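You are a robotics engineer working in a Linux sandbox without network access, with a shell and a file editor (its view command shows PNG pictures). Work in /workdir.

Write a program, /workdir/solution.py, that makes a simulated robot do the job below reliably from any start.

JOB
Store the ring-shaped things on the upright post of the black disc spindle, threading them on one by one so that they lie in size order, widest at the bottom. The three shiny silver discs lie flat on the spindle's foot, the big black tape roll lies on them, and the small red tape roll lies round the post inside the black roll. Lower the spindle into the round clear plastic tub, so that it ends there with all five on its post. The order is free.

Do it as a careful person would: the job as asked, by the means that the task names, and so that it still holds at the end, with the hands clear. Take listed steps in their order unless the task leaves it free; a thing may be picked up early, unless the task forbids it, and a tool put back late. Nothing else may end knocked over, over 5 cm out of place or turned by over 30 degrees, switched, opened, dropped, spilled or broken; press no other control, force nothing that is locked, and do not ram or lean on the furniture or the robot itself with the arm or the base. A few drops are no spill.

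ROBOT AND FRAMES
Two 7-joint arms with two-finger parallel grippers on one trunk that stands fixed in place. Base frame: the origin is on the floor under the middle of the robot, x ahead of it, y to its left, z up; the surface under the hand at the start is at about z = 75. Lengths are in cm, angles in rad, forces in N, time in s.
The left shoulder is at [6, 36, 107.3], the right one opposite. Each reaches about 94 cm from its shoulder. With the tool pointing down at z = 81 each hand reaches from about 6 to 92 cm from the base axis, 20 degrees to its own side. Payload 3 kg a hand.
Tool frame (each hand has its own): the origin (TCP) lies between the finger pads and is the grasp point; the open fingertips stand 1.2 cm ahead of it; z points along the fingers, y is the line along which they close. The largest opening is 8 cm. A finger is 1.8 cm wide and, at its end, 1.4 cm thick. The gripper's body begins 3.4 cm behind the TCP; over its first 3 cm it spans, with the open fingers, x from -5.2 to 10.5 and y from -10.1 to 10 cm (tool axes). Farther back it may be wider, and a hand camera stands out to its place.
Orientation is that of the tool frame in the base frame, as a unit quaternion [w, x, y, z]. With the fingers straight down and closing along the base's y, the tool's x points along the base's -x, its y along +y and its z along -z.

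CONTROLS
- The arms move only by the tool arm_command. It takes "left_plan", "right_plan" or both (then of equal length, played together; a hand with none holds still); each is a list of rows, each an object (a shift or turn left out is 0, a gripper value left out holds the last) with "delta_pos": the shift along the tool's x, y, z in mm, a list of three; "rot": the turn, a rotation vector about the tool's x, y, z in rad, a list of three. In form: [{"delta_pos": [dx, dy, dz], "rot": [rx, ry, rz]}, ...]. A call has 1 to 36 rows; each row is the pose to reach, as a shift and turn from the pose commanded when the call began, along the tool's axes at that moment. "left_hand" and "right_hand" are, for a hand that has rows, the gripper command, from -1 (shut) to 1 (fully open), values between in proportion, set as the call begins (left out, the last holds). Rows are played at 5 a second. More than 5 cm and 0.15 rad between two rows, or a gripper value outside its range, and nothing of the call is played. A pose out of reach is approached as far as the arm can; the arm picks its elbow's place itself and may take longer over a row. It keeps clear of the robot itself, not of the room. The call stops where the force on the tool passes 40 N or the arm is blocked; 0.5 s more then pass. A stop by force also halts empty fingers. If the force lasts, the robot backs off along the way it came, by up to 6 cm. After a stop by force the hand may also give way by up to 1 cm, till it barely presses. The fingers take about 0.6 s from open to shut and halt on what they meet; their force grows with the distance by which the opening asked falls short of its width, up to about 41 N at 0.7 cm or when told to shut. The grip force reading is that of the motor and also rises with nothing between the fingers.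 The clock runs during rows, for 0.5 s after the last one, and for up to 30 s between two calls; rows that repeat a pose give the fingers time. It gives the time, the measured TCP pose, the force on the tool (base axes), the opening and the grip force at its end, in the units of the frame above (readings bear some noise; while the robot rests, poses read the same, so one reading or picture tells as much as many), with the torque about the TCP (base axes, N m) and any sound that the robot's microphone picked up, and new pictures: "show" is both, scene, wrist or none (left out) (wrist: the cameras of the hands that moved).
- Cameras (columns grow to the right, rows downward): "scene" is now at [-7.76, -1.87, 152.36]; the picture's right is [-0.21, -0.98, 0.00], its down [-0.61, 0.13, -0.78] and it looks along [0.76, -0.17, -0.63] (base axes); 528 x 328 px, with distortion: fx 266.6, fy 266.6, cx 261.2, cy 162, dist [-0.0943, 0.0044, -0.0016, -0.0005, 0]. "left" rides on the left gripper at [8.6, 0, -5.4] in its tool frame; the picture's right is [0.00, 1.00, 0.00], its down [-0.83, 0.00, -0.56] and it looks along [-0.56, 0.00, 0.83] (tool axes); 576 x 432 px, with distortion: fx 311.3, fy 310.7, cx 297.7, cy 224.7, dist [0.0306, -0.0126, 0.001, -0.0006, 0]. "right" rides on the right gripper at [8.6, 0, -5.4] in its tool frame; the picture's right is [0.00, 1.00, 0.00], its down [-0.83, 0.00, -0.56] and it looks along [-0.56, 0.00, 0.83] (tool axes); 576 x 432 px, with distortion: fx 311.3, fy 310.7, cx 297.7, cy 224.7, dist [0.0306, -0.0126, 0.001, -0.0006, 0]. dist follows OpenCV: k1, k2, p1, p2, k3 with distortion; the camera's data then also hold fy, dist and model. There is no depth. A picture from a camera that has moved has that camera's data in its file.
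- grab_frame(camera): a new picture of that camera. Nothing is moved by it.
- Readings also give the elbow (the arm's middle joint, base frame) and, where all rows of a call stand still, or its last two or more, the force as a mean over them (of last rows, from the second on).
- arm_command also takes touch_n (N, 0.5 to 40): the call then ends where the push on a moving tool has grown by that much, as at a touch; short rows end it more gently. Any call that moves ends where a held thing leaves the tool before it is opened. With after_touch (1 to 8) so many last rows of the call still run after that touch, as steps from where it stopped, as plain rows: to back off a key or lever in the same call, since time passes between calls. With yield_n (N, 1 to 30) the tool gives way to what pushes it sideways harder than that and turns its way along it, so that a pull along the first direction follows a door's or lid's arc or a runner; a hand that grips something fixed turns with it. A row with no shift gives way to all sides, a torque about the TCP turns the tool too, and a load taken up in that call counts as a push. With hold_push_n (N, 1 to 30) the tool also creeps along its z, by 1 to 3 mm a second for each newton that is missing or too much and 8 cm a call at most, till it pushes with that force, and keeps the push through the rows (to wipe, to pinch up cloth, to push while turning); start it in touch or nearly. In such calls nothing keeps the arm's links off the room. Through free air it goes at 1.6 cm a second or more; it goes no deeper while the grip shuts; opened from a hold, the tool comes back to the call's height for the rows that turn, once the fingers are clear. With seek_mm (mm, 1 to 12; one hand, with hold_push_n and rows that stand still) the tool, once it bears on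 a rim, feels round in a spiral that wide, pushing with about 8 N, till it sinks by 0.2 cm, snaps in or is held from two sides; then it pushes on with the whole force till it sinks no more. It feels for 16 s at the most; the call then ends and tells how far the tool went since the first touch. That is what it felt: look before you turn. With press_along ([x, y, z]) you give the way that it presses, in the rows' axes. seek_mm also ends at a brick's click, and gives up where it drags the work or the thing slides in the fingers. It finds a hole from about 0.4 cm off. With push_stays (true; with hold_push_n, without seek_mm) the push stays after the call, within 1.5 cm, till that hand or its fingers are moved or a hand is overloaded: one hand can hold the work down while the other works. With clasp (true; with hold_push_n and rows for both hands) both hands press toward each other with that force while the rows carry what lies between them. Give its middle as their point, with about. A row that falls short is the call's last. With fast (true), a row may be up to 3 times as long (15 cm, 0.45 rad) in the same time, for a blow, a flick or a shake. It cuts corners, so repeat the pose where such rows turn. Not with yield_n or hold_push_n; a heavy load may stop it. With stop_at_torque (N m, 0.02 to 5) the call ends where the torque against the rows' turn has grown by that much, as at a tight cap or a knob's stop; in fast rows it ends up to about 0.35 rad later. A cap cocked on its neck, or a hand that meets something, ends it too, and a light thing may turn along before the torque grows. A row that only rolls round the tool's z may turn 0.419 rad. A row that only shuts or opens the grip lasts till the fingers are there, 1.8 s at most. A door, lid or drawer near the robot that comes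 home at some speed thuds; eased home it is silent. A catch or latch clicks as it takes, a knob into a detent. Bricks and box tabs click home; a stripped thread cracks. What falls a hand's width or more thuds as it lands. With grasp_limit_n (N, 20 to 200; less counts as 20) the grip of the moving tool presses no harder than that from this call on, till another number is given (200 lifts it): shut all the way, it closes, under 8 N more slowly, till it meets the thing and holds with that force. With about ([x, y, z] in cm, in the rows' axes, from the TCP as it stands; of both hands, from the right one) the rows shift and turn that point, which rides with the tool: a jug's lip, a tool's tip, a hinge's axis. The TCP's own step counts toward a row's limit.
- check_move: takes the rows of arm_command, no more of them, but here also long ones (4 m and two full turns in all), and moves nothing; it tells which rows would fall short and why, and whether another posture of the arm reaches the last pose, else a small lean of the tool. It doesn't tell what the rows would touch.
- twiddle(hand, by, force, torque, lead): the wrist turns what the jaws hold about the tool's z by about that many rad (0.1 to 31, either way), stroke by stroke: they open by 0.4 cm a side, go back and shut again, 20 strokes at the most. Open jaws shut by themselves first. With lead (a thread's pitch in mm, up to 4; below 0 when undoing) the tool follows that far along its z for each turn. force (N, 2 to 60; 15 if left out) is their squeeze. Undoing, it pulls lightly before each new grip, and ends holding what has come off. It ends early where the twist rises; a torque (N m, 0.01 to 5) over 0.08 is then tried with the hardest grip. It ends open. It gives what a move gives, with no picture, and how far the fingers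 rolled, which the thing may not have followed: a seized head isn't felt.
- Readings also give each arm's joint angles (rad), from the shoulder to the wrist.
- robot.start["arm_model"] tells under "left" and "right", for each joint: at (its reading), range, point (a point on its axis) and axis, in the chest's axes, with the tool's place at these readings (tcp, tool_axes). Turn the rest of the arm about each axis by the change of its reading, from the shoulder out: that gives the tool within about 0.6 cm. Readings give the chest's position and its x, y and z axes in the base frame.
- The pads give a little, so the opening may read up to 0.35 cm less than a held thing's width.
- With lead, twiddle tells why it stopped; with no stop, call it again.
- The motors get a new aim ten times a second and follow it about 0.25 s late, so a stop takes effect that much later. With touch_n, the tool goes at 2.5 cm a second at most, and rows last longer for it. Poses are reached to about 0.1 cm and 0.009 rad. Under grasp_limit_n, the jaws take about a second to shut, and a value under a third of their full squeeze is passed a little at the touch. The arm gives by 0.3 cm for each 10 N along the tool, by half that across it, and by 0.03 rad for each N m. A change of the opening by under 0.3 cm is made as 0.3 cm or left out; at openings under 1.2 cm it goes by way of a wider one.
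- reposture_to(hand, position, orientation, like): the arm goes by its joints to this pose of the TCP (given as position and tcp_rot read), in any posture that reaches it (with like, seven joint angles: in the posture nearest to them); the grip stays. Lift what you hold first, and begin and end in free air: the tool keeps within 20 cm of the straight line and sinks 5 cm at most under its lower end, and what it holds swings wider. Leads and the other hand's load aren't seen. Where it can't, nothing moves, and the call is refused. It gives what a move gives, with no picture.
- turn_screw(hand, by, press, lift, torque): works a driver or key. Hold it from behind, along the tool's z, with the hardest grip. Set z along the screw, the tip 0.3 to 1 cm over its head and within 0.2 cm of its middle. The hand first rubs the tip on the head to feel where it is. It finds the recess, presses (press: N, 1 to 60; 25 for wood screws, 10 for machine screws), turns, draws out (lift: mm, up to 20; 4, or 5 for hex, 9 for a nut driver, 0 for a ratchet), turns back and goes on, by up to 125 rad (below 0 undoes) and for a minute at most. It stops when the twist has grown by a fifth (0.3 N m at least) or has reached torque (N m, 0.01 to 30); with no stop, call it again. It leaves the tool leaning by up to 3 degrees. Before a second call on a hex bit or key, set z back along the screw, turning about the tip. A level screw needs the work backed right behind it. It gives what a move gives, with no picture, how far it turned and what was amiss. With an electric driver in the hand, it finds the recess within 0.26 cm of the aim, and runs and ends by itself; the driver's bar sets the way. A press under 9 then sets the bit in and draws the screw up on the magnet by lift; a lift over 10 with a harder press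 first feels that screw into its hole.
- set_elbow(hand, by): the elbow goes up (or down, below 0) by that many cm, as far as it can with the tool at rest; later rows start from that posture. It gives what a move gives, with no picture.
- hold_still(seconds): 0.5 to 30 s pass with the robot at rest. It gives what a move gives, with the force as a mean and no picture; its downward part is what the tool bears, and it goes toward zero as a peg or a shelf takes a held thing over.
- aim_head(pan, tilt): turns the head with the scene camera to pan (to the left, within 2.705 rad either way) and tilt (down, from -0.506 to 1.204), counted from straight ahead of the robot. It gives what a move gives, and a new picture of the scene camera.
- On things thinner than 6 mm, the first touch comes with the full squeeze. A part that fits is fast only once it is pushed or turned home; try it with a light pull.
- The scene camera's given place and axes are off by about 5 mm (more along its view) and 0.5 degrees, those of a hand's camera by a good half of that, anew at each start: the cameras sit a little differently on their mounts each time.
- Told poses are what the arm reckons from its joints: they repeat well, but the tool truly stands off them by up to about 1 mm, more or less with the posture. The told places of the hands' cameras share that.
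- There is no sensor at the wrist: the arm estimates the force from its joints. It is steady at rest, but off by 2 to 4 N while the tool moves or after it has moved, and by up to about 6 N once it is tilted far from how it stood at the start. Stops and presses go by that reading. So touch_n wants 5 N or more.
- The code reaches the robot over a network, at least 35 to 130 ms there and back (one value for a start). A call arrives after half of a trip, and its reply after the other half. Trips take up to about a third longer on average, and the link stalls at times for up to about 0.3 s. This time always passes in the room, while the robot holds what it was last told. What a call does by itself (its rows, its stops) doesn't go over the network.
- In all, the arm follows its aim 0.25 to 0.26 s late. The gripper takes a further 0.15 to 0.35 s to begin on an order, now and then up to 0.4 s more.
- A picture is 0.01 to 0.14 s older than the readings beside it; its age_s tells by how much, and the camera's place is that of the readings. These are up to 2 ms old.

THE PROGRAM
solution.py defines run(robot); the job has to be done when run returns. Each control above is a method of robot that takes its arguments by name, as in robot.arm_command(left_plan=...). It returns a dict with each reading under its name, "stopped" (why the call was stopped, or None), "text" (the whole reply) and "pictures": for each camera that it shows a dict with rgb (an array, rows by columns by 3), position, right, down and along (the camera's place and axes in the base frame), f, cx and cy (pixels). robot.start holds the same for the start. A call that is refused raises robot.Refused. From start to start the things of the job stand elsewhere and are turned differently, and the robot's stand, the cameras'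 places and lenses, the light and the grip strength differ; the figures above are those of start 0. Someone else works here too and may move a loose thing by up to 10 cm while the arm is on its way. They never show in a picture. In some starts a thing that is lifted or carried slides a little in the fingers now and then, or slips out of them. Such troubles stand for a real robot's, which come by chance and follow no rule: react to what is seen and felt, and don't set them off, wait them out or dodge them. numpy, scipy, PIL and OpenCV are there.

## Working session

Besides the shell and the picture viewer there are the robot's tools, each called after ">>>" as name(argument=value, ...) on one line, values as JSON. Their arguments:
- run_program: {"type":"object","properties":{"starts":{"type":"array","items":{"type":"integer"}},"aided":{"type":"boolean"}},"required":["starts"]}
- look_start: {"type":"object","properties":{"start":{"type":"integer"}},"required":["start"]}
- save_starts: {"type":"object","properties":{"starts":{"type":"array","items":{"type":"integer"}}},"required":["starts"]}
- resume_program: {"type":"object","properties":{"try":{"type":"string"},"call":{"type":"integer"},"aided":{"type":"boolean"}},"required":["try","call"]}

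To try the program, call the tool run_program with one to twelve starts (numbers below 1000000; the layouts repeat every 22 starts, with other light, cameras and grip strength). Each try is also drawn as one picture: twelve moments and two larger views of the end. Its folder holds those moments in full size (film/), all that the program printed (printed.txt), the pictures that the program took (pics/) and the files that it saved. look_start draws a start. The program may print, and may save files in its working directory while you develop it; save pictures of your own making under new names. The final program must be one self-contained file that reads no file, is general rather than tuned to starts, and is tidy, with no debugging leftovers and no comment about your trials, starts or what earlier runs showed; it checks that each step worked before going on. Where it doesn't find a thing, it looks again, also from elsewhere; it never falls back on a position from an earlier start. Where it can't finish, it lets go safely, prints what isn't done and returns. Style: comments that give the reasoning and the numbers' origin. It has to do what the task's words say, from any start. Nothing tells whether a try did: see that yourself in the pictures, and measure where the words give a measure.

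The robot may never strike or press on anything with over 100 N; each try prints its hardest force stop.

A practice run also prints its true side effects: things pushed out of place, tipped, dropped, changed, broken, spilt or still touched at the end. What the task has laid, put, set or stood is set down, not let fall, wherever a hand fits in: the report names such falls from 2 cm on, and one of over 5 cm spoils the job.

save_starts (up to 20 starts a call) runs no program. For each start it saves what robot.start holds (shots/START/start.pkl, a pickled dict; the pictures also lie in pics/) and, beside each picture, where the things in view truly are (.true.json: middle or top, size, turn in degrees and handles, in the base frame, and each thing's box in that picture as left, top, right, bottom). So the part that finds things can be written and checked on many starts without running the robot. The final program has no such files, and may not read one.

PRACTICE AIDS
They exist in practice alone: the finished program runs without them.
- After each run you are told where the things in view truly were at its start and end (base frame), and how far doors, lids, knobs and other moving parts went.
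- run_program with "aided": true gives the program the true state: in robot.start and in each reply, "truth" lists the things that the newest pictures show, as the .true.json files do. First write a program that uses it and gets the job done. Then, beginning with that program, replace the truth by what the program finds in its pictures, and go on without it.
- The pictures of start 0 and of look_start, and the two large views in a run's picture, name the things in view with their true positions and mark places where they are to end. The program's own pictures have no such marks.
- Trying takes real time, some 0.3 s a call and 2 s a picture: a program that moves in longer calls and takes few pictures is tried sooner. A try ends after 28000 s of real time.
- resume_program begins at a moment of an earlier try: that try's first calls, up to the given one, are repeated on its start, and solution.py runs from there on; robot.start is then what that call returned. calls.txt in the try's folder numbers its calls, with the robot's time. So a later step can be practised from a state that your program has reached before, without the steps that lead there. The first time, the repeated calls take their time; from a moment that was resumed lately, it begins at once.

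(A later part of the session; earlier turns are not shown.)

```bash
cd /workdir; grep -h "MISS" runs/018*/log.txt | sed 's/Sight(place=array//; s/np.float64//' | cut -c1-190; grep -B9 -A3 "left the tool" runs/018_start2/log.txt | head -22 | cut -c1-150; grep -h " post " runs/018*/log.txt | grep see | awk '{print $(NF-8), $NF}' | tr '\n' ';'
```

```text
  MISS #185 pic226 post [54.07 -3.13 75.  ] [0.77 0.03] ([54.08, -3.16, 75.  ]), score=(0.5513104838709677)) true [54.1, -3.1] z75.0 tilt 0 err 0.04
  MISS #157 pic193 post [59.52 -2.95 75.  ] [1.] ([59.53, -3.04, 75.  ]), score=(1.0)) true [59.5, -3.0] z75.0 tilt 0 err 0.05
  MISS #280 pic353 post [59.44 -2.99 75.  ] [0.77 0.44] ([59.38, -2.96, 75.  ]), score=(0.6731854838709677)) true [59.5, -3.0] z75.0 tilt 0 err 0.06
  MISS #176 pic214 post [54.34 -2.92 75.  ] [0.52 0.44] ([54.22, -2.84, 75.  ]), score=(0.4925403225806452)) true [54.3, -3.0] z75.0 tilt 0 err 0.09
  MISS #201 pic249 post [54.35 -2.98 75.  ] [0.52 0.41] ([54.25, -2.86, 75.  ]), score=(0.48316532258064515)) true [54.3, -3.0] z75.0 tilt 0 err 0.06
  MISS #227 pic285 post [54.35 -2.96 75.  ] [0.61 0.38] ([54.23, -2.83, 75.  ]), score=(0.5415322580645161)) true [54.3, -3.0] z75.0 tilt 0 err 0.07
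  MISS #253 pic321 post [54.35 -2.97 75.  ] [0.65 0.44] ([54.19, -2.85, 75.  ]), score=(0.5828629032258064)) true [54.3, -3.0] z75.0 tilt 0 err 0.05
  MISS #279 pic357 post [54.35 -2.93 75.  ] [0.68 0.41] ([54.21, -2.84, 75.  ]), score=(0.5960685483870967)) true [54.3, -3.0] z75.0 tilt 0 err 0.08
  MISS #181 pic220 post [54.25 -7.03 75.  ] [0.84 0.09] ([54.17, -7.09, 75.  ]), score=(0.6152217741935483)) true [54.3, -7.1] z75.0 tilt 0 err 0.08
  MISS #224 pic281 post [54.17 -7.02 75.  ] [0.61 0.44] ([54.2 , -6.99, 75.  ]), score=(0.5602822580645161)) true [54.3, -7.1] z75.0 tilt 0 err 0.16
  MISS #276 pic347 post [54.27 -7.   75.  ] [0.84 0.03] ([54.06, -6.99, 75.  ]), score=(0.5964717741935484)) true [54.3, -7.1] z75.0 tilt 0 err 0.11
  MISS #319 pic408 post [54.16 -7.02 75.  ] [0.65 0.47] ([54.23, -6.99, 75.  ]), score=(0.5922379032258064)) true [54.3, -7.1] z75.0 tilt 0 err 0.16
  MISS #371 pic474 post [54.28 -7.03 75.  ] [0.58 0.44] ([54.13, -6.93, 75.  ]), score=(0.5377016129032258)) true [54.3, -7.1] z75.0 tilt 0 err 0.07
  MISS #176 pic214 post [49.44 -0.04 75.  ] [0.55 0.38] ([49.3 , -0.08, 75.  ]), score=(0.4963709677419354)) true [49.4, 0.0] z75.0 tilt 0 err 0.06
  MISS #219 pic275 post [49.39  0.04 75.  ] [0.68 0.22] ([49.22,  0.01, 75.  ]), score=(0.5398185483870968)) true [49.4, 0.0] z75.0 tilt 0 err 0.04
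  MISS #263 pic337 post [49.43  0.1  75.  ] [0.61 0.38] ([49.25,  0.01, 75.  ]), score=(0.5415322580645161)) true [49.4, 0.0] z75.0 tilt 0 err 0.10
  MISS #22 pic30 disc [54.52 -6.97 75.  ] [0.23 0.39 0.39] ([54.36, -7.06, 75.  ]), score=(0.31807142857142856)) true [54.1, -11.7] z75.0 tilt 0 err 4.74
  MISS #197 pic243 post [54.19  2.14 75.  ] [0.61 0.44] ([54.15,  2.02, 75.  ]), score=(0.5602822580645161)) true [54.2, 2.1] z75.0 tilt 0 err 0.04
  MISS #240 pic304 post [54.13  2.16 75.  ] [0.87 0.03] ([54.06,  2.16, 75.  ]), score=(0.6190524193548387)) true [54.2, 2.1] z75.0 tilt 0 err 0.09
  MISS #284 pic366 post [54.18  2.14 75.  ] [0.71 0.12] ([54.02,  2.1 , 75.  ]), score=(0.5342741935483871)) true [54.2, 2.1] z75.0 tilt 0 err 0.04
  MISS #328 pic428 post [53.93  2.1  75.  ] [0.71 0.09] ([54.06,  2.05, 75.  ]), score=(0.5248991935483871)) true [54.2, 2.1] z75.0 tilt 0 err 0.27
  see #152 pic187 red [78.32 43.06 74.99] moved 0.09 score 1.00 true [78.3, 43.1] z75.0 tilt 0 err 0.04
    #153 arm l p[78.03, 43.29, 76.7] F[3.6, -2.7, 0.5] w7.96   
    #154 arm l p[78.02, 43.27, 76.69] F[4.3, -3.0, 0.3] w6.0   
    #155 arm l p[63.28, 6.67, 89.15] F[1.4, -1.6, 0.0] w6.0   
    #156 arm l p[59.3, -2.85, 89.16] F[1.7, -1.0, -1.2] w6.0   
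  see #157 pic193 red [59.58 -3.07 87.4 ] moved 0.03 score 1.00 true [59.6, -3.0] z87.4 tilt 1 err 0.07
  MISS #157 pic193 post [59.52 -2.95 75.  ] [1.] Sight(place=array([59.53, -3.04, 75.  ]), score=np.float64(1.0)) true [59.5, -3.0] z75.0 tilt 0 err 0
Setback: the post is not where it was expected
    #158 arm l p[77.93, 43.34, 87.75] F[2.1, -2.5, 0.1] w6.0   
    #159 arm l p[78.13, 43.19, 78.38] F[2.7, -3.1, 1.8] w0.0 stopped in row 8 (left hand): the held thing left the tool; the commanded pose is now the
Setback: stopped in row 8 (left hand): the held thing left the tool; the commanded pose is now the measured one
    #160 arm l p[63.09, 6.73, 89.11] F[4.4, -1.0, -0.7] w0.0   
    #161 arm l p[74.73, 35.11, 89.22] F[2.4, -3.3, -2.6] w0.0   
    #162 arm l p[78.02, 43.26, 78.38] F[3.4, -1.7, 1.0] w0.0 TOUCH  
--
    #181 rep r p[58.86, -16.28, 98.59] F[3.4, -0.6, -2.0] w7.98   [ 0.12  0.14  0.38  2.19 -0.91  0.91 -1.16]
  edge [53.02 53.06] [('spindle', [59.5, -2.9, 75.0]), ('red', [77.5, 41.7, 75.0]), ('black', [71.0, -20.4, 75.0]), ('tub', [59.2, -37.7, 75.0])]
STEP #182 move_roll ('red', array([77.48, 41.7 , 75.  ])) [59.51 -2.94 75.96] cpu 40
    #183 rep r p[41.96, -42.04, 108.0] F[1.0, 1.4, -1.9] w7.98   [-0.12 -0.58 -0.04  2.61 -0.03  1.11 -0.14]
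    #184 rep l p[77.25, 41.91, 98.03] F[0.9, -0.2, 0.1] w7.96   [-1.27  1.19  1.3   1.87 -1.21  0.41 -3.21]
    #185 arm l p[77.23, 41.69, 80.67] F[1.7, -1.5, 0.1] w7.96   
  see #186 pic231 red [77.43 41.6  74.96] moved 0.11 score 1.00 true [77.4, 41.6] z75.0 tilt 0 err 0.03
0.90 0.08;0.78 0.15;0.59 0.04;0.65 0.01;0.71 0.06;0.80 0.06;1.00 0.01;0.77 0.09;1.00 0.00;0.78 0.08;0.78 0.03;0.78 0.07;1.00 0.10;0.79 0.06;0.66 0.14;0.79 0.14;0.97 0.14;0.74 0.04;
```

```bash
cd /workdir && ls && wc -l parts/*.py && cat mk.sh && cat parts/p1_head.py parts/p2_vision.py
```

```text
k1.py
lay.py
mk.sh
mont.py
my
parts
pics
runs
shots
solution.py
start0
tv.py
   68 parts/base0.py
   48 parts/debug.py
   56 parts/p1_head.py
  232 parts/p2_vision.py
   77 parts/p2b_survey.py
  199 parts/p3_arm.py
  145 parts/p4_desk.py
  422 parts/p5_job.py
    3 parts/view0.py
 1250 total
#!/bin/sh
# mk.sh [d]: build solution.py from parts (d: with debug wrapper)
cd /workdir; cat parts/p1_head.py parts/p2_vision.py parts/p2b_survey.py parts/p3_arm.py parts/p4_desk.py parts/p5_job.py > solution.py
[ "$1" = d ] && cat parts/debug.py >> solution.py
python -c "import ast;ast.parse(open('/workdir/solution.py').read())"
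"""Thread three discs and two tape rolls onto a spindle, and lower the spindle into its tub.

A disc is wider than the jaws open and lies flat, so it is first slid a little over the desk's
edge and then taken by its rim, with the hand on its side. That hand reaches 10 cm below the disc,
so it can follow the disc down the post only beside the desk: the spindle is brought to the edge.
No finger fits between the two rolls, so the red one is set down first and the black one round it.

Lengths are in cm and in the base frame unless a comment says otherwise.
"""
from collections import namedtuple
from dataclasses import dataclass
from itertools import permutations, product

import cv2
import numpy as np
from scipy.optimize import least_squares
from scipy.spatial.transform import Rotation

HANDS = ("left", "right")
UP = np.array([0.0, 0.0, 1.0])
DOWN = np.diag([-1.0, 1.0, -1.0])  # tool axes with the fingers straight down
DESK_Z = 75.0
# A hand's camera in its tool frame: its place, and its right, down and viewing axes as columns.
CAMERA_PLACE = np.array([8.6, 0.0, -5.4])
CAMERA_AXES = np.array([[0.0, 1.0, 0.0], [-0.827, 0.0, -0.562], [-0.562, 0.0, 0.827]]).T
CAMERA_SLANT = 34.2  # degrees between its view and the fingers

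# Sizes of the things, as measured in close pictures flattened onto their top faces.
RADIUS = {"disc": 6.0, "spindle": 6.05, "red": 3.1, "black": 5.75, "tub": 6.5}
HEIGHT = {"disc": 0.12, "spindle": 11.0, "red": 1.9, "black": 4.8, "tub": 7.3}
NAME = {"disc": "disc", "spindle": "spindle", "red": "red roll", "black": "black roll", "tub": "tub"}
DISC_COUNT = 3
FOOT_HEIGHT = 0.6
POST_RADIUS = 0.65
TUB_FLOOR = 0.35


class Setback(Exception):
    """A step did not work; the job goes on from a fresh look at the desk."""


def turn(axis, degrees):
    """Rotation matrix about a base axis ('x', 'y', 'z') or about a unit vector."""
    axis = np.eye(3)["xyz".index(axis)] if isinstance(axis, str) else axis
    return Rotation.from_rotvec(axis * np.radians(degrees)).as_matrix()


def at_height(point, z):
    return np.array([point[0], point[1], z], float)


def apart(a, b):
    """Distance of two points as seen from above."""
    return float(np.hypot(a[0] - b[0], a[1] - b[1]))


# --------------------------------------------------------------------------------------------
# Seeing. Every thing is a set of coaxial circles of known size. The discs mirror the room and
# the desk glares, so things are found by these outlines; colour only tells them apart.
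# --------------------------------------------------------------------------------------------

# A ring is the outline of a round wall. near and far are its heights above the thing's underside
# on the side toward the camera and on the other: a wall stands out by its lower edge in front and
# by its upper edge behind. tint is the way in RGB in which the inside differs (zero: any way).
Ring = namedtuple("Ring", "radius near far tint")
Sight = namedtuple("Sight", "place score")  # a thing's place is the middle of its underside
ANY, PALER, DARKER = np.zeros(3), np.array([0.0, 0.6, 0.8]), np.array([-0.8, -0.5, -0.3])
GREYER, CARDBOARD = np.array([-0.6, 0.0, 0.8]), np.array([0.4, 0.9, 0.2])
RINGS = {
    "disc": [Ring(6.0, 0.02, 0.12, ANY), Ring(1.9, 0.13, 0.13, ANY), Ring(0.75, 0.12, 0.0, ANY)],
    "spindle": [Ring(6.04, 0.03, 0.5, ANY)],
    "post": [Ring(POST_RADIUS, 11.0, 11.0, ANY)],  # all that shows of a spindle under the black roll
    "red": [Ring(3.1, 0.0, 1.9, ANY), Ring(2.05, 1.9, 1.9, CARDBOARD)],
    "black": [Ring(5.75, 0.0, 4.8, DARKER), Ring(4.1, 4.8, 4.8, CARDBOARD), Ring(3.78, 4.8, 4.8, -CARDBOARD)],
    "tub": [Ring(6.55, 7.0, 7.3, PALER), Ring(6.33, 7.4, 6.9, -PALER), Ring(6.44, 0.15, 0.4, GREYER)],
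}
EDGE_STEP = 2.5  # grey levels per pixel; weaker slopes are grain or shading
SURE = 0.62  # a thing in plain view scores about 0.9, chance patterns stay under 0.5


class View:
    """A hand camera's picture. fix is the camera's offset from its told pose, in its own axes."""

    def __init__(self, picture, fix, opening):
        self.image = cv2.GaussianBlur(np.asarray(picture["rgb"], np.float32), (0, 0), 0.8)
        self.focal = np.array([picture["f"], picture.get("fy", picture["f"])], float)
        self.centre = np.array([picture["cx"], picture["cy"]], float)
        self.dist = np.array(picture.get("dist", np.zeros(5)), float)
        axes = np.column_stack([picture["right"], picture["down"], picture["along"]])
        self.told = np.array(picture["position"], float), Rotation.from_matrix(axes).as_matrix()
        self.correct(fix)
        self.free = self._beside_fingers(opening)

    def correct(self, fix):
        position, axes = self.told
        self.position = position + axes @ fix[:3]
        self.axes = axes @ Rotation.from_rotvec(fix[3:]).as_matrix()

    def _beside_fingers(self, opening):
        """Mask of the pixels that the hand's own fingers leave free (outline in tool axes)."""
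        mask = np.ones(self.image.shape[:2], np.uint8)
        position, axes = self.told
        pad = [(0.0, 1.2), (1.5, 1.2), (0.0, -0.7), (1.5, -0.7)]
        shank = [(0.6, -0.7), (1.5, -0.7), (1.2, -3.4), (2.6, -2.2), (2.6, -3.4)]
        for side in (-1, 1):
            for part in (pad, shank):
                corners = np.array([[x, side * (opening / 2 + y), z] for x in (-1, 1) for y, z in part])
                pixels = self.project(position + (corners - CAMERA_PLACE) @ CAMERA_AXES @ axes.T)
                cv2.fillConvexPoly(mask, cv2.convexHull(pixels.astype(np.int32)), 0)
        return cv2.erode(mask, np.ones((9, 9), np.uint8), borderValue=0).astype(np.float32)

    def project(self, points):
        local = (points - self.position) @ self.axes
        depth = np.maximum(local[..., 2], 1e-3)
        x, y = np.clip(local[..., 0] / depth, -2, 2), np.clip(local[..., 1] / depth, -2, 2)
        k1, k2, p1, p2, k3 = self.dist
        r2 = np.minimum(x * x + y * y, 2.0)  # the lens model holds only inside the picture
        gain = 1 + r2 * (k1 + r2 * (k2 + r2 * k3))
        bent = [x * gain + 2 * p1 * x * y + p2 * (r2 + 2 * x * x),
                y * gain + p1 * (r2 + 2 * y * y) + 2 * p2 * x * y]
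        return np.stack(bent, -1) * self.focal + self.centre

    @staticmethod
    def _sample(image, pixels):
        grid = pixels.reshape(pixels.shape[0], -1, 2).astype(np.float32)
        return cv2.remap(image, grid, None, cv2.INTER_LINEAR).reshape(pixels.shape[:-1] + image.shape[2:])

    def colour(self, pixels):
        return self._sample(self.image, pixels)

    def shows(self, pixels):
        return self._sample(self.free, pixels) > 0.99

    def flatten(self, xs, ys, z):
        """The picture redrawn on a grid in the level plane z, and where it is valid."""
        x, y = np.meshgrid(xs, ys, indexing="ij")
        pixels = self.project(np.stack([x, y, np.full_like(x, z)], -1))
        return self.colour(pixels), self.shows(pixels)

    def ring_colour(self, place, radius, height):
        """Median colour on a level circle; NaN where none of it is in view."""
        pixels = self.project(place + radius * spokes(36) + height * UP)
        seen = self.shows(pixels)
        return np.median(self.colour(pixels)[seen], 0) if seen.any() else np.full(3, np.nan)


def spokes(count):
    angle = np.arange(count) * 2 * np.pi / count
    return np.stack([np.cos(angle), np.sin(angle), np.zeros(count)], -1)


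def warmth(colour):
    """About 0.35 on the orange desk, under 0.15 on the floor and on grey things."""
    return (colour[..., 0] - colour[..., 2]) / (colour.sum(-1) + 20)


def outline(view, kind, place):
    """Points of the outline relative to place, with tangent, outward direction, tint, ring number."""
    toward = at_height(view.position - place, 0)
    parts = []
    for number, ring in enumerate(RINGS[kind]):
        out = spokes(int(24 + 12 * ring.radius))
        height = np.where(out @ toward > ring.radius, ring.near, ring.far)
        parts.append((ring.radius * out + np.outer(height, UP), np.cross(UP, out), out,
                      np.tile(ring.tint, (len(out), 1)), np.full(len(out), number)))
    if kind in ("spindle", "post") and np.linalg.norm(toward) > 4:  # the post's flanks show from aside
        flank = np.cross(UP, toward) / np.linalg.norm(toward)
        out = np.repeat([flank, -flank], 16, 0)
        height = np.tile(np.linspace(2.0 if kind == "spindle" else 5.0, 10.5, 16), 2)
        parts.append((POST_RADIUS * out + np.outer(height, UP), np.tile(UP, (32, 1)), out,
                      np.tile(DARKER, (32, 1)), np.full(32, 1)))
    return [np.concatenate(column) for column in zip(*parts)]


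Edges = namedtuple("Edges", "points pixels normals ring seen found")


def find_edges(view, kind, place, window):
    """For each outline point, the best edge within window pixels across the outline."""
    points, tangent, out, tint, ring = outline(view, kind, place)
    pixels = view.project(place + points)
    along = view.project(place + points + 0.01 * tangent) - pixels
    normals = along[:, ::-1] * [1, -1] / (np.linalg.norm(along, axis=1, keepdims=True) + 1e-12)
    outward = view.project(place + points + 0.01 * out) - pixels
    normals *= np.where((normals * outward).sum(1) < 0, -1, 1)[:, None]
    steps = np.arange(-window - 1, window + 1.01, 0.5)
    profile = view.colour(pixels[:, None] + steps[None, :, None] * normals[:, None])
    fall, steps = profile[:, :-2] - profile[:, 2:], steps[1:-1]
    slope = np.where(tint.any(1)[:, None], (fall * tint[:, None]).sum(2), np.linalg.norm(fall, axis=2))
    middle = slope[:, 1:-1]
    peak = (middle >= slope[:, :-2]) & (middle > slope[:, 2:]) & (middle > EDGE_STEP)
    merit = peak * np.sqrt(np.abs(middle)) * np.exp(-(steps[1:-1] / window) ** 2)
    best, rows = merit.argmax(1) + 1, np.arange(len(points))
    before, top, after = slope[rows, best - 1], slope[rows, best], slope[rows, best + 1]
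    shift = steps[best] + np.clip(0.25 * (after - before) / (2 * top - before - after + 1e-6), -0.25, 0.25)
    seen = view.shows(pixels + window * normals) & view.shows(pixels - window * normals)
    return Edges(points, pixels + shift[:, None] * normals, normals, ring, seen, seen & peak.any(1))


def misfit(view, edges, place):
    """How many pixels each found edge lies off the outline of the thing at place."""
    return ((view.project(place + edges.points) - edges.pixels) * edges.normals).sum(1)


def fit(view, kind, place, free_height=False):
    """Pull a guessed place onto the picture's edges. Gives it and each ring's share that fits."""
    place, axes = np.array(place, float), np.eye(3)[:3 if free_height else 2]
    per_cm = view.focal[0] / np.linalg.norm(view.position - place)
    for window in (max(3.0, round(0.5 * per_cm)), max(2.5, round(0.25 * per_cm)), 2.5, 2.0):
        edges = find_edges(view, kind, place, window)
        for _ in range(5):
            error = misfit(view, edges, place)
            slopes = np.stack([misfit(view, edges, place + 0.01 * a) - error for a in axes], 1) / 0.01
            weight = edges.found / (1 + (error / (0.3 * window)) ** 2)
            normal = slopes.T @ (slopes * weight[:, None]) + np.eye(len(axes))
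            place -= np.linalg.solve(normal, slopes.T @ (weight * error)) @ axes
    good = edges.found & (np.abs(misfit(view, edges, place)) < max(1.0, 0.08 * per_cm))
    # A ring of which less than a third is in view cannot earn a full share.
    shares = [good[on].sum() / max(edges.seen[on].sum(), on.sum() / 3)
              for on in (edges.ring == n for n in np.unique(edges.ring))]
    return place, shares


def post_shows(view, place):
    """Whether it is dark along a post at place, and no desk shows there as through a disc's hole."""
    pixels = view.project(place + np.outer(np.linspace(4.0, 10.0, 14), UP))
    greens = view.colour(pixels)[view.shows(pixels), 1]
    dark = greens < 0.5 * np.percentile(view.image[::8, ::8, 0], 85)  # the post has about 0.25
    return len(dark) > 4 and dark.mean() > 0.7 and not warmth(view.ring_colour(place, 0.3, 0.0)) > 0.06


def check(view, kind, guess, free_height=False):
    """Fit a thing near the guess, and score from 0 to 1 how surely it is one of this kind."""
    place, shares = fit(view, kind, guess, free_height)
    if kind == "disc":
        weights, plausible = (0.45, 0.3, 0.25), warmth(view.ring_colour(place, 1.35, 0.1)) < 0.15
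    elif kind in ("spindle", "post"):
        weights, plausible = (0.7, 0.3)[:len(shares)], post_shows(view, place)
    elif kind == "red":
        red, green, _ = view.ring_colour(place, 2.6, 1.9)
        weights, plausible = (0.4, 0.6), red > 1.1 * green  # glare leaves no more of its colour
    elif kind == "black":
        weights, plausible = (0.2, 0.5, 0.3), warmth(view.ring_colour(place, 4.9, 4.8)) < 0.15
    else:
        weights, plausible = (0.45, 0.4, 0.15), True
    return Sight(place, plausible * np.average(shares, weights=weights))


def ring_votes(view, ring, xs, ys, z):
    """For each grid point, the share of a ring about it that lies on edges running along it."""
    cell = xs[1] - xs[0]
    flat, valid = view.flatten(xs, ys, z + ring.far)
    flat = cv2.GaussianBlur(flat, (0, 0), 0.8)
    valid = cv2.erode(valid.astype(np.uint8), np.ones((5, 5), np.uint8))
    gx, gy = np.gradient(flat, axis=(0, 1))
    span = np.arange(-int(ring.radius / cell) - 3, int(ring.radius / cell) + 4) * cell
    kx, ky = np.meshgrid(span, span, indexing="ij")
    band = np.exp(-0.5 * ((np.hypot(kx, ky) - ring.radius) / (0.6 * cell)) ** 2)
    angle = np.arctan2(ky, kx)
    if not ring.tint.any():  # doubled angles make an edge count whichever side is brighter
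        power = (gx * gx + gy * gy).sum(2) + (1.5 * EDGE_STEP) ** 2
        fields, angle = [(gx * gx - gy * gy).sum(2) / power, 2 * (gx * gy).sum(2) / power], 2 * angle
    else:
        gx, gy = -gx @ np.float32(ring.tint), -gy @ np.float32(ring.tint)
        fields = [g / np.sqrt(gx * gx + gy * gy + (1.5 * EDGE_STEP) ** 2) for g in (gx, gy)]
    kernels = [(band * wave / band.sum()).astype(np.float32) for wave in (np.cos(angle), np.sin(angle))]
    return sum(cv2.filter2D(f * valid, -1, k, borderType=cv2.BORDER_CONSTANT) for f, k in zip(fields, kernels))


def find(view, kind, near, reach, free_height=False):
    """The things of a kind that stand at near's height within reach of it, the surest first."""
    span = np.arange(-reach - 7.5, reach + 7.5, 0.2)
    xs, ys = near[0] + span, near[1] + span
    votes = np.mean([ring_votes(view, ring, xs, ys, near[2]).clip(0) ** 2 for ring in RINGS[kind]], 0) ** 0.5
    votes[np.hypot(*np.meshgrid(span, span)) > reach] = 0
    peaks = np.argwhere((votes == cv2.dilate(votes, np.ones((9, 9)))) & (votes > 0.16))
    peaks = sorted(peaks, key=lambda ij: -votes[ij[0], ij[1]])[:10]
    return distinct([check(view, kind, [xs[i], ys[j], near[2]], free_height) for i, j in peaks])


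def distinct(sights):
    """The sure sights, the surest first, without repeats."""
    kept = []
    for sight in sorted(sights, key=lambda s: -s.score):
        if sight.score > SURE and all(apart(sight.place, other.place) > 2.5 for other in kept):
            kept.append(sight)
    return kept
```

```bash
cd /workdir && cat parts/p5_job.py
```

```text
# --------------------------------------------------------------------------------------------
# The job
# --------------------------------------------------------------------------------------------

# Views of the left half of the desk (mirrored for the right): x and y looked at, distance, yaw
# and lean. All are steep, as the desk glares at low angles; the spread of yaws calibrates.
OVERVIEWS = [(62, 8, 33, 90, 34), (62, 25, 42, 0, 15), (62, 38, 36, -60, 34), (62, 20, 33, -130, 36)]
MORE_OVERVIEWS = [(52, 0, 36, 60, 30), (72, 15, 38, 30, 25), (66, 52, 38, 0, 25), (50, 35, 34, -100, 34)]
SLIDE_LEAN = 20.0  # upright fingertips chatter and lose the disc; leant ones drag it smoothly
ROLL_LEAN = 46.0  # the post then passes between the hand's body and its camera
DISC_PITCH = 8.0  # lifts a level hand's wrist clear of the robot's mounting plate
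DISC_HOLD = 5.5  # from the TCP to the disc's middle: the pads cover 1.7 cm of its rim
POST_HOLD = 9.0  # the post is held this high: its top stays 1.4 cm short of the hand's body
LOOK_HEIGHT = 25.0  # from a TCP this high, the post's top shows against the rolls' light insides
POST_TOP = DESK_Z + HEIGHT["spindle"]
# How a roll is held: the red one across, the black one, wider than the jaws, by its wall.
# aside and height place the TCP; off_centre is how far off the post the roll may end.
RollGrip = namedtuple("RollGrip", "aside height width opening loose off_centre")
ROLL_GRIP = {"red": RollGrip(0.0, 1.7, 6.2, 8.0, 8.0, 0.45), "black": RollGrip(4.8, 4.3, 2.1, 4.0, 3.2, 0.4)}
MOST_STEPS, MOST_SETBACKS = 70, 15


def level_axes(arm, pitch):
    """Fingers pointing ahead and closing vertically, with the camera toward the robot's middle."""
    return turn("y", pitch) @ np.array([[0, -arm.side, 0], [0, 0, -arm.side], [1, 0, 0]]).T


def roll_pose(kind, place, yaw, wall):
    """The pose that holds a roll; the lowest corner of the leant pads is 0.3 cm ahead of the TCP."""
    grip = ROLL_GRIP[kind]
    return Pose(place + turn("z", yaw) @ [0.3, wall * grip.aside, grip.height], attitude(yaw, ROLL_LEAN))


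def raised(pose, height):
    return Pose(pose.position + height * UP, pose.axes)


def locate(view, kind, near, reach=1.5, free_height=False):
    """The place of a thing that ought to be near."""
    sights = [s for s in find(view, kind, near, reach, free_height) if apart(s.place, near) < reach + 0.5]
    if not sights:
        raise Setback(f"the {NAME.get(kind, kind)} is not where it was expected")
    return sights[0].place


class Job:
    def __init__(self, robot):
        self.arms = [Arm(robot, hand) for hand in HANDS]
        self.desk = None
        self.threaded = 0
        self.setbacks = 0
        self.chance = np.random.default_rng(0)

    def other(self, arm):
        return self.arms[1 - self.arms.index(arm)]

    @property
    def stack_z(self):
        """The height on which the rolls come to lie."""
        return self.desk.spindle.place[2] + FOOT_HEIGHT + self.threaded * HEIGHT["disc"]

    # ---- looking over the desk

    def take_overviews(self, overviews):
        views = []
        for arm in self.arms:
            self.other(arm).park()
            for x, y, distance, yaw, lean in overviews:
                target = np.array([x, y * arm.side, DESK_Z])
                arm.travel(viewpoint(target, distance, attitude(yaw * arm.side, lean)))
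                views.append((arm.hand, arm.look()))
        return views

    def recognise(self, views):
        """The job's things in the views, without the discs that are on the post."""
        things = {kind: Thing(kind, sights[0].place) for kind in ("spindle", "red", "black", "tub")
                  if (sights := find_in_all(views, kind))}
        if "black" in things:
            posts = [sight for view in views for sight in find(view, "post", things["black"].place, 3.0)[:1]]
            if len(posts) > 1:
                things["spindle"] = Thing("spindle", np.median([sight.place for sight in posts], 0))
        discs = [Thing("disc", sight.place) for sight in find_in_all(views, "disc")
                 if "spindle" not in things or apart(sight.place, things["spindle"].place) > 4]
        return [*things.values(), *discs[:DISC_COUNT]]

    def survey(self):
        """Find everything anew, from further viewpoints if something is missing."""
        hand_views = []
        for overviews in (OVERVIEWS, MORE_OVERVIEWS):
            hand_views += self.take_overviews(overviews)
            views = [view for _, view in hand_views]
            things = self.recognise(views)
            if len(things) + self.threaded >= DISC_COUNT + 4:
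                break
        if self.desk is None:
            fixes, places = calibrate(hand_views, [(thing.kind, thing.place) for thing in things])
            for arm, fix in zip(self.arms, fixes):
                arm.camera_fix = fix
            things = [Thing(thing.kind, place) for thing, place in zip(things, places)]
        self.desk = desk = Desk(desk_edge(views), things, covered_spots(views))
        if desk.spindle is None:
            raise Setback("no upright spindle was found")
        if desk.is_round_post(desk.tub):
            desk.spindle.place[2] += TUB_FLOOR
        for roll in filter(desk.is_round_post, (desk.red, desk.black)):
            roll.place[2] = self.stack_z

    def approach(self, ways, opening, handled, hover):
        """Bring a hand over the first pose of the best way that it can go. Gives the arm and the way.

        ways are (cost, poses, ...). After setbacks chance has a say, so that no bad choice repeats.
        """
        options = []
        for way in ways:
            cost = way[0] + max(self.desk.crowding(pose, opening, handled) for pose in way[1])
            cost += 0.3 * self.setbacks * self.chance.random()
            middle = np.mean([pose.position[1] for pose in way[1]])
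            options += [(cost + 0.5 * max(0.0, -arm.side * middle), arm, way) for arm in self.arms]
        for _, arm, way in sorted(options, key=lambda option: option[0]):
            joints = arm.linkage.posture(way[1])
            if joints is not None:
                self.other(arm).park()
                arm.travel(raised(way[1][0], hover), joints, opening)
                return arm, way
        raise Setback(f"no hand reaches the {NAME[handled[0].kind]}")

    # ---- the discs

    def slide(self, disc, goal):
        """Drag a disc to the goal with the shut fingertips on its middle."""
        def pressing(place, axes):
            return Pose(place + HEIGHT["disc"] * UP - axes @ [-0.9, 0.0, 1.2], axes)  # the tips' low edge

        heading = (goal - disc.place) / np.linalg.norm(goal - disc.place)
        ways = [(1 - heading @ turn("z", yaw)[:, 0],
                 [pressing(place, attitude(yaw, SLIDE_LEAN)) for place in np.linspace(disc.place, goal, 4)])
                for yaw in range(60, 301, 15)]
        arm, (_, poses) = self.approach(ways, 0.0, [disc], hover=4.5)
        axes = poses[0].axes
        disc.place = locate(arm.look(), "disc", disc.place)
        for _ in range(3):
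            contact = pressing(disc.place, axes)
            arm.follow([raised(contact, 1.2)], step=1.0, touch=GUARD)
            touched = arm.follow([raised(contact, -0.8)], step=0.2, touch=FEEL)
            if not touched or arm.position[2] > contact.position[2] + 0.8:
                raise Setback("the fingertips did not meet the disc at its height")
            depth = arm.position[2] - 0.25  # about 8 N more, from the arm's give
            arm.move_to_height(depth)
            beyond = goal + 0.09 * (goal - disc.place)  # the disc lags by about a tenth of the way
            arm.move(at_height(pressing(beyond, axes).position, depth), step=0.7)
            arm.follow([raised(arm.pose, 5.0)])
            disc.place = locate(arm.look(), "disc", goal, reach=3.0)
            if apart(disc.place, goal) < 0.5:
                return

    def watch_post(self, watcher):
        """Measure the spindle from straight above, by the post's own top where that shows well."""
        view, spindle = watcher.look(), self.desk.spindle
        spindle.place = locate(view, "spindle", spindle.place)
        top = check(view, "post", spindle.place)
        if self.threaded and top.score > 0.8 and apart(top.place, spindle.place) < 0.2:
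            spindle.place = top.place
        return view

    def thread(self, disc):
        """Take an overhanging disc by its rim and lay it on the foot, with the other hand watching."""
        desk = self.desk
        holder = self.arms[0 if disc.place[1] > desk.spindle.place[1] else 1]
        watcher = self.other(holder)
        pitched = level_axes(holder, DISC_PITCH)
        # At this height the lower of the open fingers passes 0.5 cm under the disc.
        grasp_z, opening = DESK_Z + 1.9, 4.8

        watcher.park()
        holder.rise()
        entry = Pose(at_height(desk.behind_edge(15 * holder.side, 7.0), FREE_Z + 2), pitched)
        holder.swing(entry, holder.linkage.solve(entry, SIDE_JOINTS)[0])
        way_in = [Pose(at_height(desk.behind_edge(disc.place[1], -0.5), DESK_Z + 12), pitched),
                  Pose(at_height(disc.place - [8, 0, 0], DESK_Z + 6), pitched)]
        holder.way_out = [entry]
        holder.follow(way_in, opening=opening)
        holder.way_out += way_in
        holder.move_to_height(grasp_z, step=1.5)

        overhead = attitude(90 * watcher.side, CAMERA_SLANT)
        halfway = 0.6 * desk.spindle.place + 0.4 * disc.place
        watcher.travel(viewpoint(halfway, 36.0, overhead))
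        view = watcher.look()
        disc.place = locate(view, "disc", disc.place)
        desk.spindle.place = locate(view, "spindle", desk.spindle.place)
        if not (desk.can_take(disc) and desk.spindle_is_at_edge()):
            raise Setback("the disc or the spindle has left its place at the edge")
        if holder.move(at_height(disc.place - [DISC_HOLD, 0, 0], grasp_z), step=1.0, touch=GUARD):
            raise Setback("the fingers met something on their way round the disc's rim")
        holder.take(HEIGHT["disc"], opening)

        self.enter_post(holder, watcher, overhead)
        self.lay_disc(holder)
        top = check(self.watch_post(watcher), "disc", at_height(desk.spindle.place, self.stack_z), True)
        if abs(top.place[2] - self.stack_z) > 0.8:
            raise Setback("the disc does not lie flat on the foot")
        desk.things.remove(disc)
        self.threaded += 1
        watcher.park()
        holder.park()

    def enter_post(self, holder, watcher, overhead):
        """Bring the held disc's hole, which has only 0.1 cm of play, over the post's flat top."""
        level = level_axes(holder, 0.0)
        reach = np.array([DISC_HOLD, 0.0, 0.0])
        # After two misses, the aim goes round the measured place at 0.08 cm.
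        for nudge in np.vstack([np.zeros((2, 3)), 0.08 * spokes(6)]):
            post = self.desk.spindle.place
            beside = post - reach + [0, 13 * holder.side, 0]  # from here the disc hides none of the foot
            holder.follow([Pose(at_height(holder.position, max(holder.position[2], DESK_Z + 2) + 1.5), holder.axes),
                           Pose(at_height(beside, POST_TOP + 1.5), level)], step=1.5)
            watcher.follow([viewpoint(post, 30.0, overhead)])
            self.watch_post(watcher)
            aim = at_height(self.desk.spindle.place, POST_TOP + 0.6) + nudge
            holder.follow([Pose(aim - reach + 0.9 * UP, level), Pose(aim - reach, level)], step=1.5)
            for _ in range(4):
                middle = locate(watcher.look(), "disc", at_height(aim, holder.position[2]), 2.5, True)
                reach = at_height(middle - holder.position, 0.0)
                if apart(middle, aim) < 0.07:
                    break
                holder.move(aim - reach, level)
            if not holder.move_to_height(POST_TOP - 1.0, step=0.15, touch=FEEL):
                return
        raise Setback("the disc's hole did not find the post")

    def lay_disc(self, holder):
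        """Follow the disc down the post, open the fingers a little and draw them out."""
        middle = at_height(self.desk.spindle.place, holder.position[2])
        reach, pitched = (middle - holder.position) @ holder.axes, level_axes(holder, DISC_PITCH)
        holder.loose_opening = 1.3  # a narrower opening is reached by way of a wider one
        # The lower finger reaches 1.7 cm under the TCP, and half the opening more when it opens.
        low = Pose(at_height(middle - pitched @ reach, self.stack_z + 2.45), pitched)
        if holder.follow([raised(low, 3.0), low], step=0.5, touch=GUARD):
            raise Setback("the disc stuck on the post")
        holder.release()
        holder.move(low.position - [3.0, 0, 0], step=0.5)
        holder.way_out[1:] = [raised(holder.pose, 6.0)]

    # ---- the rolls

    def measure_load(self, view):
        """Measure the spindle and the rolls round its post in a view from high above."""
        desk = self.desk
        rolls = list(filter(desk.is_round_post, (desk.red, desk.black)))
        desk.spindle.place = locate(view, "post" if desk.black in rolls else "spindle", desk.spindle.place)
        for roll in rolls[-1:]:
            roll.place = locate(view, roll.kind, roll.place, free_height=True)

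    def inspect(self, arm):
        self.other(arm).park()
        arm.travel(Pose(self.desk.spindle.place + LOOK_HEIGHT * UP, DOWN))
        view = arm.look()
        self.measure_load(view)
        return view

    def move_roll(self, roll, goal):
        """Lay a roll at the goal, which is on the desk or on the discs round the post."""
        desk, grip = self.desk, ROLL_GRIP[roll.kind]
        to_post = (desk.spindle.place - roll.place) * desk.is_round_post(roll)
        ways = []
        for yaw, twist, wall in product(range(60, 301, 15), (0, -40, 40, -80, 80), (-1, 1) if grip.aside else (0,)):
            poses = [roll_pose(roll.kind, roll.place, yaw, wall), roll_pose(roll.kind, goal, yaw + twist, wall)]
            # Round the post, the hand belongs on the side where the post leaves it the most room.
            cost = 0.005 * abs(yaw - 180) + 0.01 * abs(twist) + 10 * to_post @ turn("z", yaw) @ [1, wall, 0]
            ways.append((cost, poses, yaw, wall))
        handled = [roll, *filter(desk.is_round_post, (desk.spindle, desk.red))]
        arm, (_, (_, laying), yaw, wall) = self.approach(ways, grip.opening, handled, hover=4.0)
        roll.place = locate(arm.look(), roll.kind, roll.place, free_height=True)
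        grasp = roll_pose(roll.kind, at_height(roll.place, max(DESK_Z, roll.place[2])), yaw, wall)
        if arm.follow([raised(grasp, 3.0), grasp], step=0.5, touch=GUARD):
            raise Setback(f"the hand met something on its way to the {NAME[roll.kind]}")
        arm.take(grip.width, grip.loose)
        hold = (roll.place - arm.position) @ arm.axes

        # The black roll stops 2 cm short, where the inner finger does not hide the post.
        short = at_height(laying.axes[:, 2], 0.0) * (2.8 if grip.aside else 0.0)
        over = Pose(laying.position - short + (POST_TOP + 1.5 - goal[2]) * UP, laying.axes)
        arm.follow([Pose(at_height(arm.position, over.position[2]), arm.axes), over], step=1.5)
        view = arm.look()  # it shows the roll as it now sits in the fingers, and the post through it
        held = locate(view, roll.kind, arm.position + arm.axes @ hold, free_height=True)
        if apart(goal, desk.spindle.place) < 1:
            desk.spindle.place = locate(view, "post", desk.spindle.place, reach=1.0)
            goal = at_height(desk.spindle.place, goal[2])
        laying = Pose(arm.position + goal - held, arm.axes)
        arm.move(at_height(laying.position, arm.position[2]), step=1.0)
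        self.set_down(arm, laying)
        roll.place = goal
        arm.follow([raised(arm.pose, 12.0)], step=1.0)
        self.inspect(arm)

    @staticmethod
    def set_down(arm, pose):
        """Lower a held thing till it stands, and let go only if that is at the expected height."""
        if not arm.follow([raised(pose, 0.5)], step=0.5, touch=GUARD):
            arm.follow([raised(pose, -0.6)], step=0.2, touch=FEEL + 1)
        if arm.position[2] > pose.position[2] + 1.0:
            raise Setback("a thing that was being set down met something too early")
        arm.release()

    # ---- the spindle

    def take_spindle(self, goal):
        """Grip the post from above, with a hand that also reaches the goal."""
        desk = self.desk
        ways = [(0.005 * abs(yaw), [Pose(place + POST_HOLD * UP, attitude(yaw, 0)) for place in (desk.spindle.place, goal)])
                for yaw in range(-90, 91, 15)]
        hover = LOOK_HEIGHT - POST_HOLD if desk.is_round_post(desk.black) else 5.0
        arm, _ = self.approach(ways, 4.0, [*filter(desk.is_round_post, desk.things), desk.tub], hover)
        self.measure_load(arm.look())
        grasp = Pose(desk.spindle.place + POST_HOLD * UP, arm.axes)
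        if arm.follow([raised(grasp, 4.0), grasp], step=0.5, touch=GUARD):
            raise Setback("the hand met something on its way to the post")
        arm.take(2 * POST_RADIUS, 4.0)
        return arm

    def move_spindle(self, stand):
        arm = self.take_spindle(stand)
        spindle, standing = self.desk.spindle, Pose(stand + POST_HOLD * UP, arm.axes)
        passed = [HEIGHT[thing.kind] for thing in self.desk.things if thing is not spindle
                  and not way_is_free(spindle.place, stand, [(RADIUS[thing.kind], thing.place)])]
        lift = 1.2 + max(passed, default=0.0)
        arm.follow([raised(arm.pose, lift), raised(standing, lift)], step=1.5)
        self.set_down(arm, standing)
        arm.follow([raised(standing, 5.0)], step=1.5)
        spindle.place = locate(arm.look(), "spindle", stand)

    def lower_into_tub(self):
        """The foot has under 0.2 cm of play in the tub, so it enters tilted, low edge first."""
        desk = self.desk
        viewer = self.arms[0 if desk.tub.place[1] > 0 else 1]
        self.other(viewer).park()
        viewer.travel(viewpoint(desk.tub.place, 30.0, attitude(0, 25)))
        desk.tub.place = locate(viewer.look(), "tub", desk.tub.place)

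        floor, rim = desk.tub.place + TUB_FLOOR * UP, desk.tub.place + HEIGHT["tub"] * UP
        arm = self.take_spindle(floor)
        upright, across = arm.axes, arm.axes[:, 1]

        def carrying(aside, height, tilt):
            axes = turn(np.cross(UP, across), tilt) @ upright
            return Pose(rim + aside * across + height * UP - POST_HOLD * axes[:, 2], axes)

        over = carrying(-1.3, 2.5, 0)
        arm.follow([Pose(at_height(arm.position, over.position[2]), upright), over], step=1.5)
        # The low edge dips in well inside the rim and goes on to the wall, which centres the tub
        # on the foot from up to 0.45 cm off; only then the high edge follows.
        entry = [(-1.3, 1.2, 6), (-1.3, 0.25, 6), (0.0, 0.2, 6), (0.45, 0.1, 6), (0.55, -1.2, 6), (0.4, -1.6, 0)]
        if arm.follow([carrying(*point) for point in entry], step=0.2, touch=FEEL + 1):
            raise Setback("the spindle met the tub's rim")
        self.set_down(arm, carrying(0.4, TUB_FLOOR - HEIGHT["tub"], 0))
        arm.move_to_height(floor[2] + LOOK_HEIGHT, step=1.5)
        view = arm.look()
        desk.tub.place = locate(view, "tub", desk.tub.place)
        shift = desk.tub.place + TUB_FLOOR * UP - desk.spindle.place
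        for thing in list(filter(desk.is_round_post, desk.things)):
            thing.place = thing.place + shift
        self.measure_load(view)

    # ---- the order of the steps

    def lies_well(self, roll):
        return self.desk.off_post(roll) < ROLL_GRIP[roll.kind].off_centre and roll.place[2] < self.stack_z + 0.6

    def step(self):
        """Do what the state of the desk calls for next. False when nothing is left to do."""
        desk = self.desk
        if desk.is_round_post(desk.tub):
            return False
        rolls = [roll for roll in (desk.red, desk.black) if roll is not None]
        if desk.discs and not any(map(desk.is_round_post, rolls)):
            ready = [disc for disc in desk.discs if desk.can_take(disc) and desk.off_post(disc) > 12.2]
            if not desk.spindle_is_at_edge():
                stand, slides = desk.plan_stand()
                self.slide(*slides[0]) if slides else self.move_spindle(stand)
            elif ready:
                self.thread(min(ready, key=desk.off_post))
            else:
                self.slide(*desk.plan_fetch())
            return True
        if desk.is_round_post(desk.black):
            if not self.lies_well(desk.black):  # it comes off again, as it may rest on the red one
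                self.move_roll(desk.black, desk.roomiest_spot(desk.black))
                return True
        else:
            for roll in rolls:
                if not self.lies_well(roll):
                    self.move_roll(roll, at_height(desk.spindle.place, self.stack_z))
                    return True
        if desk.tub is not None:
            self.lower_into_tub()
        return desk.tub is not None

    def let_go(self):
        for arm in sorted(self.arms, key=lambda arm: len(arm.way_out)):  # a watching hand leaves first
            arm.put_back()
            arm.park()


def run(robot):
    job = Job(robot)
    known = False
    for _ in range(MOST_STEPS):
        try:
            if not known:
                job.let_go()
                job.survey()
                known = True
            if not job.step():
                break
        except (Setback, robot.Refused) as trouble:
            print(f"Setback: {trouble}")
            known = False
            job.setbacks += 1
            if job.setbacks > MOST_SETBACKS:
                break
    job.let_go()
```

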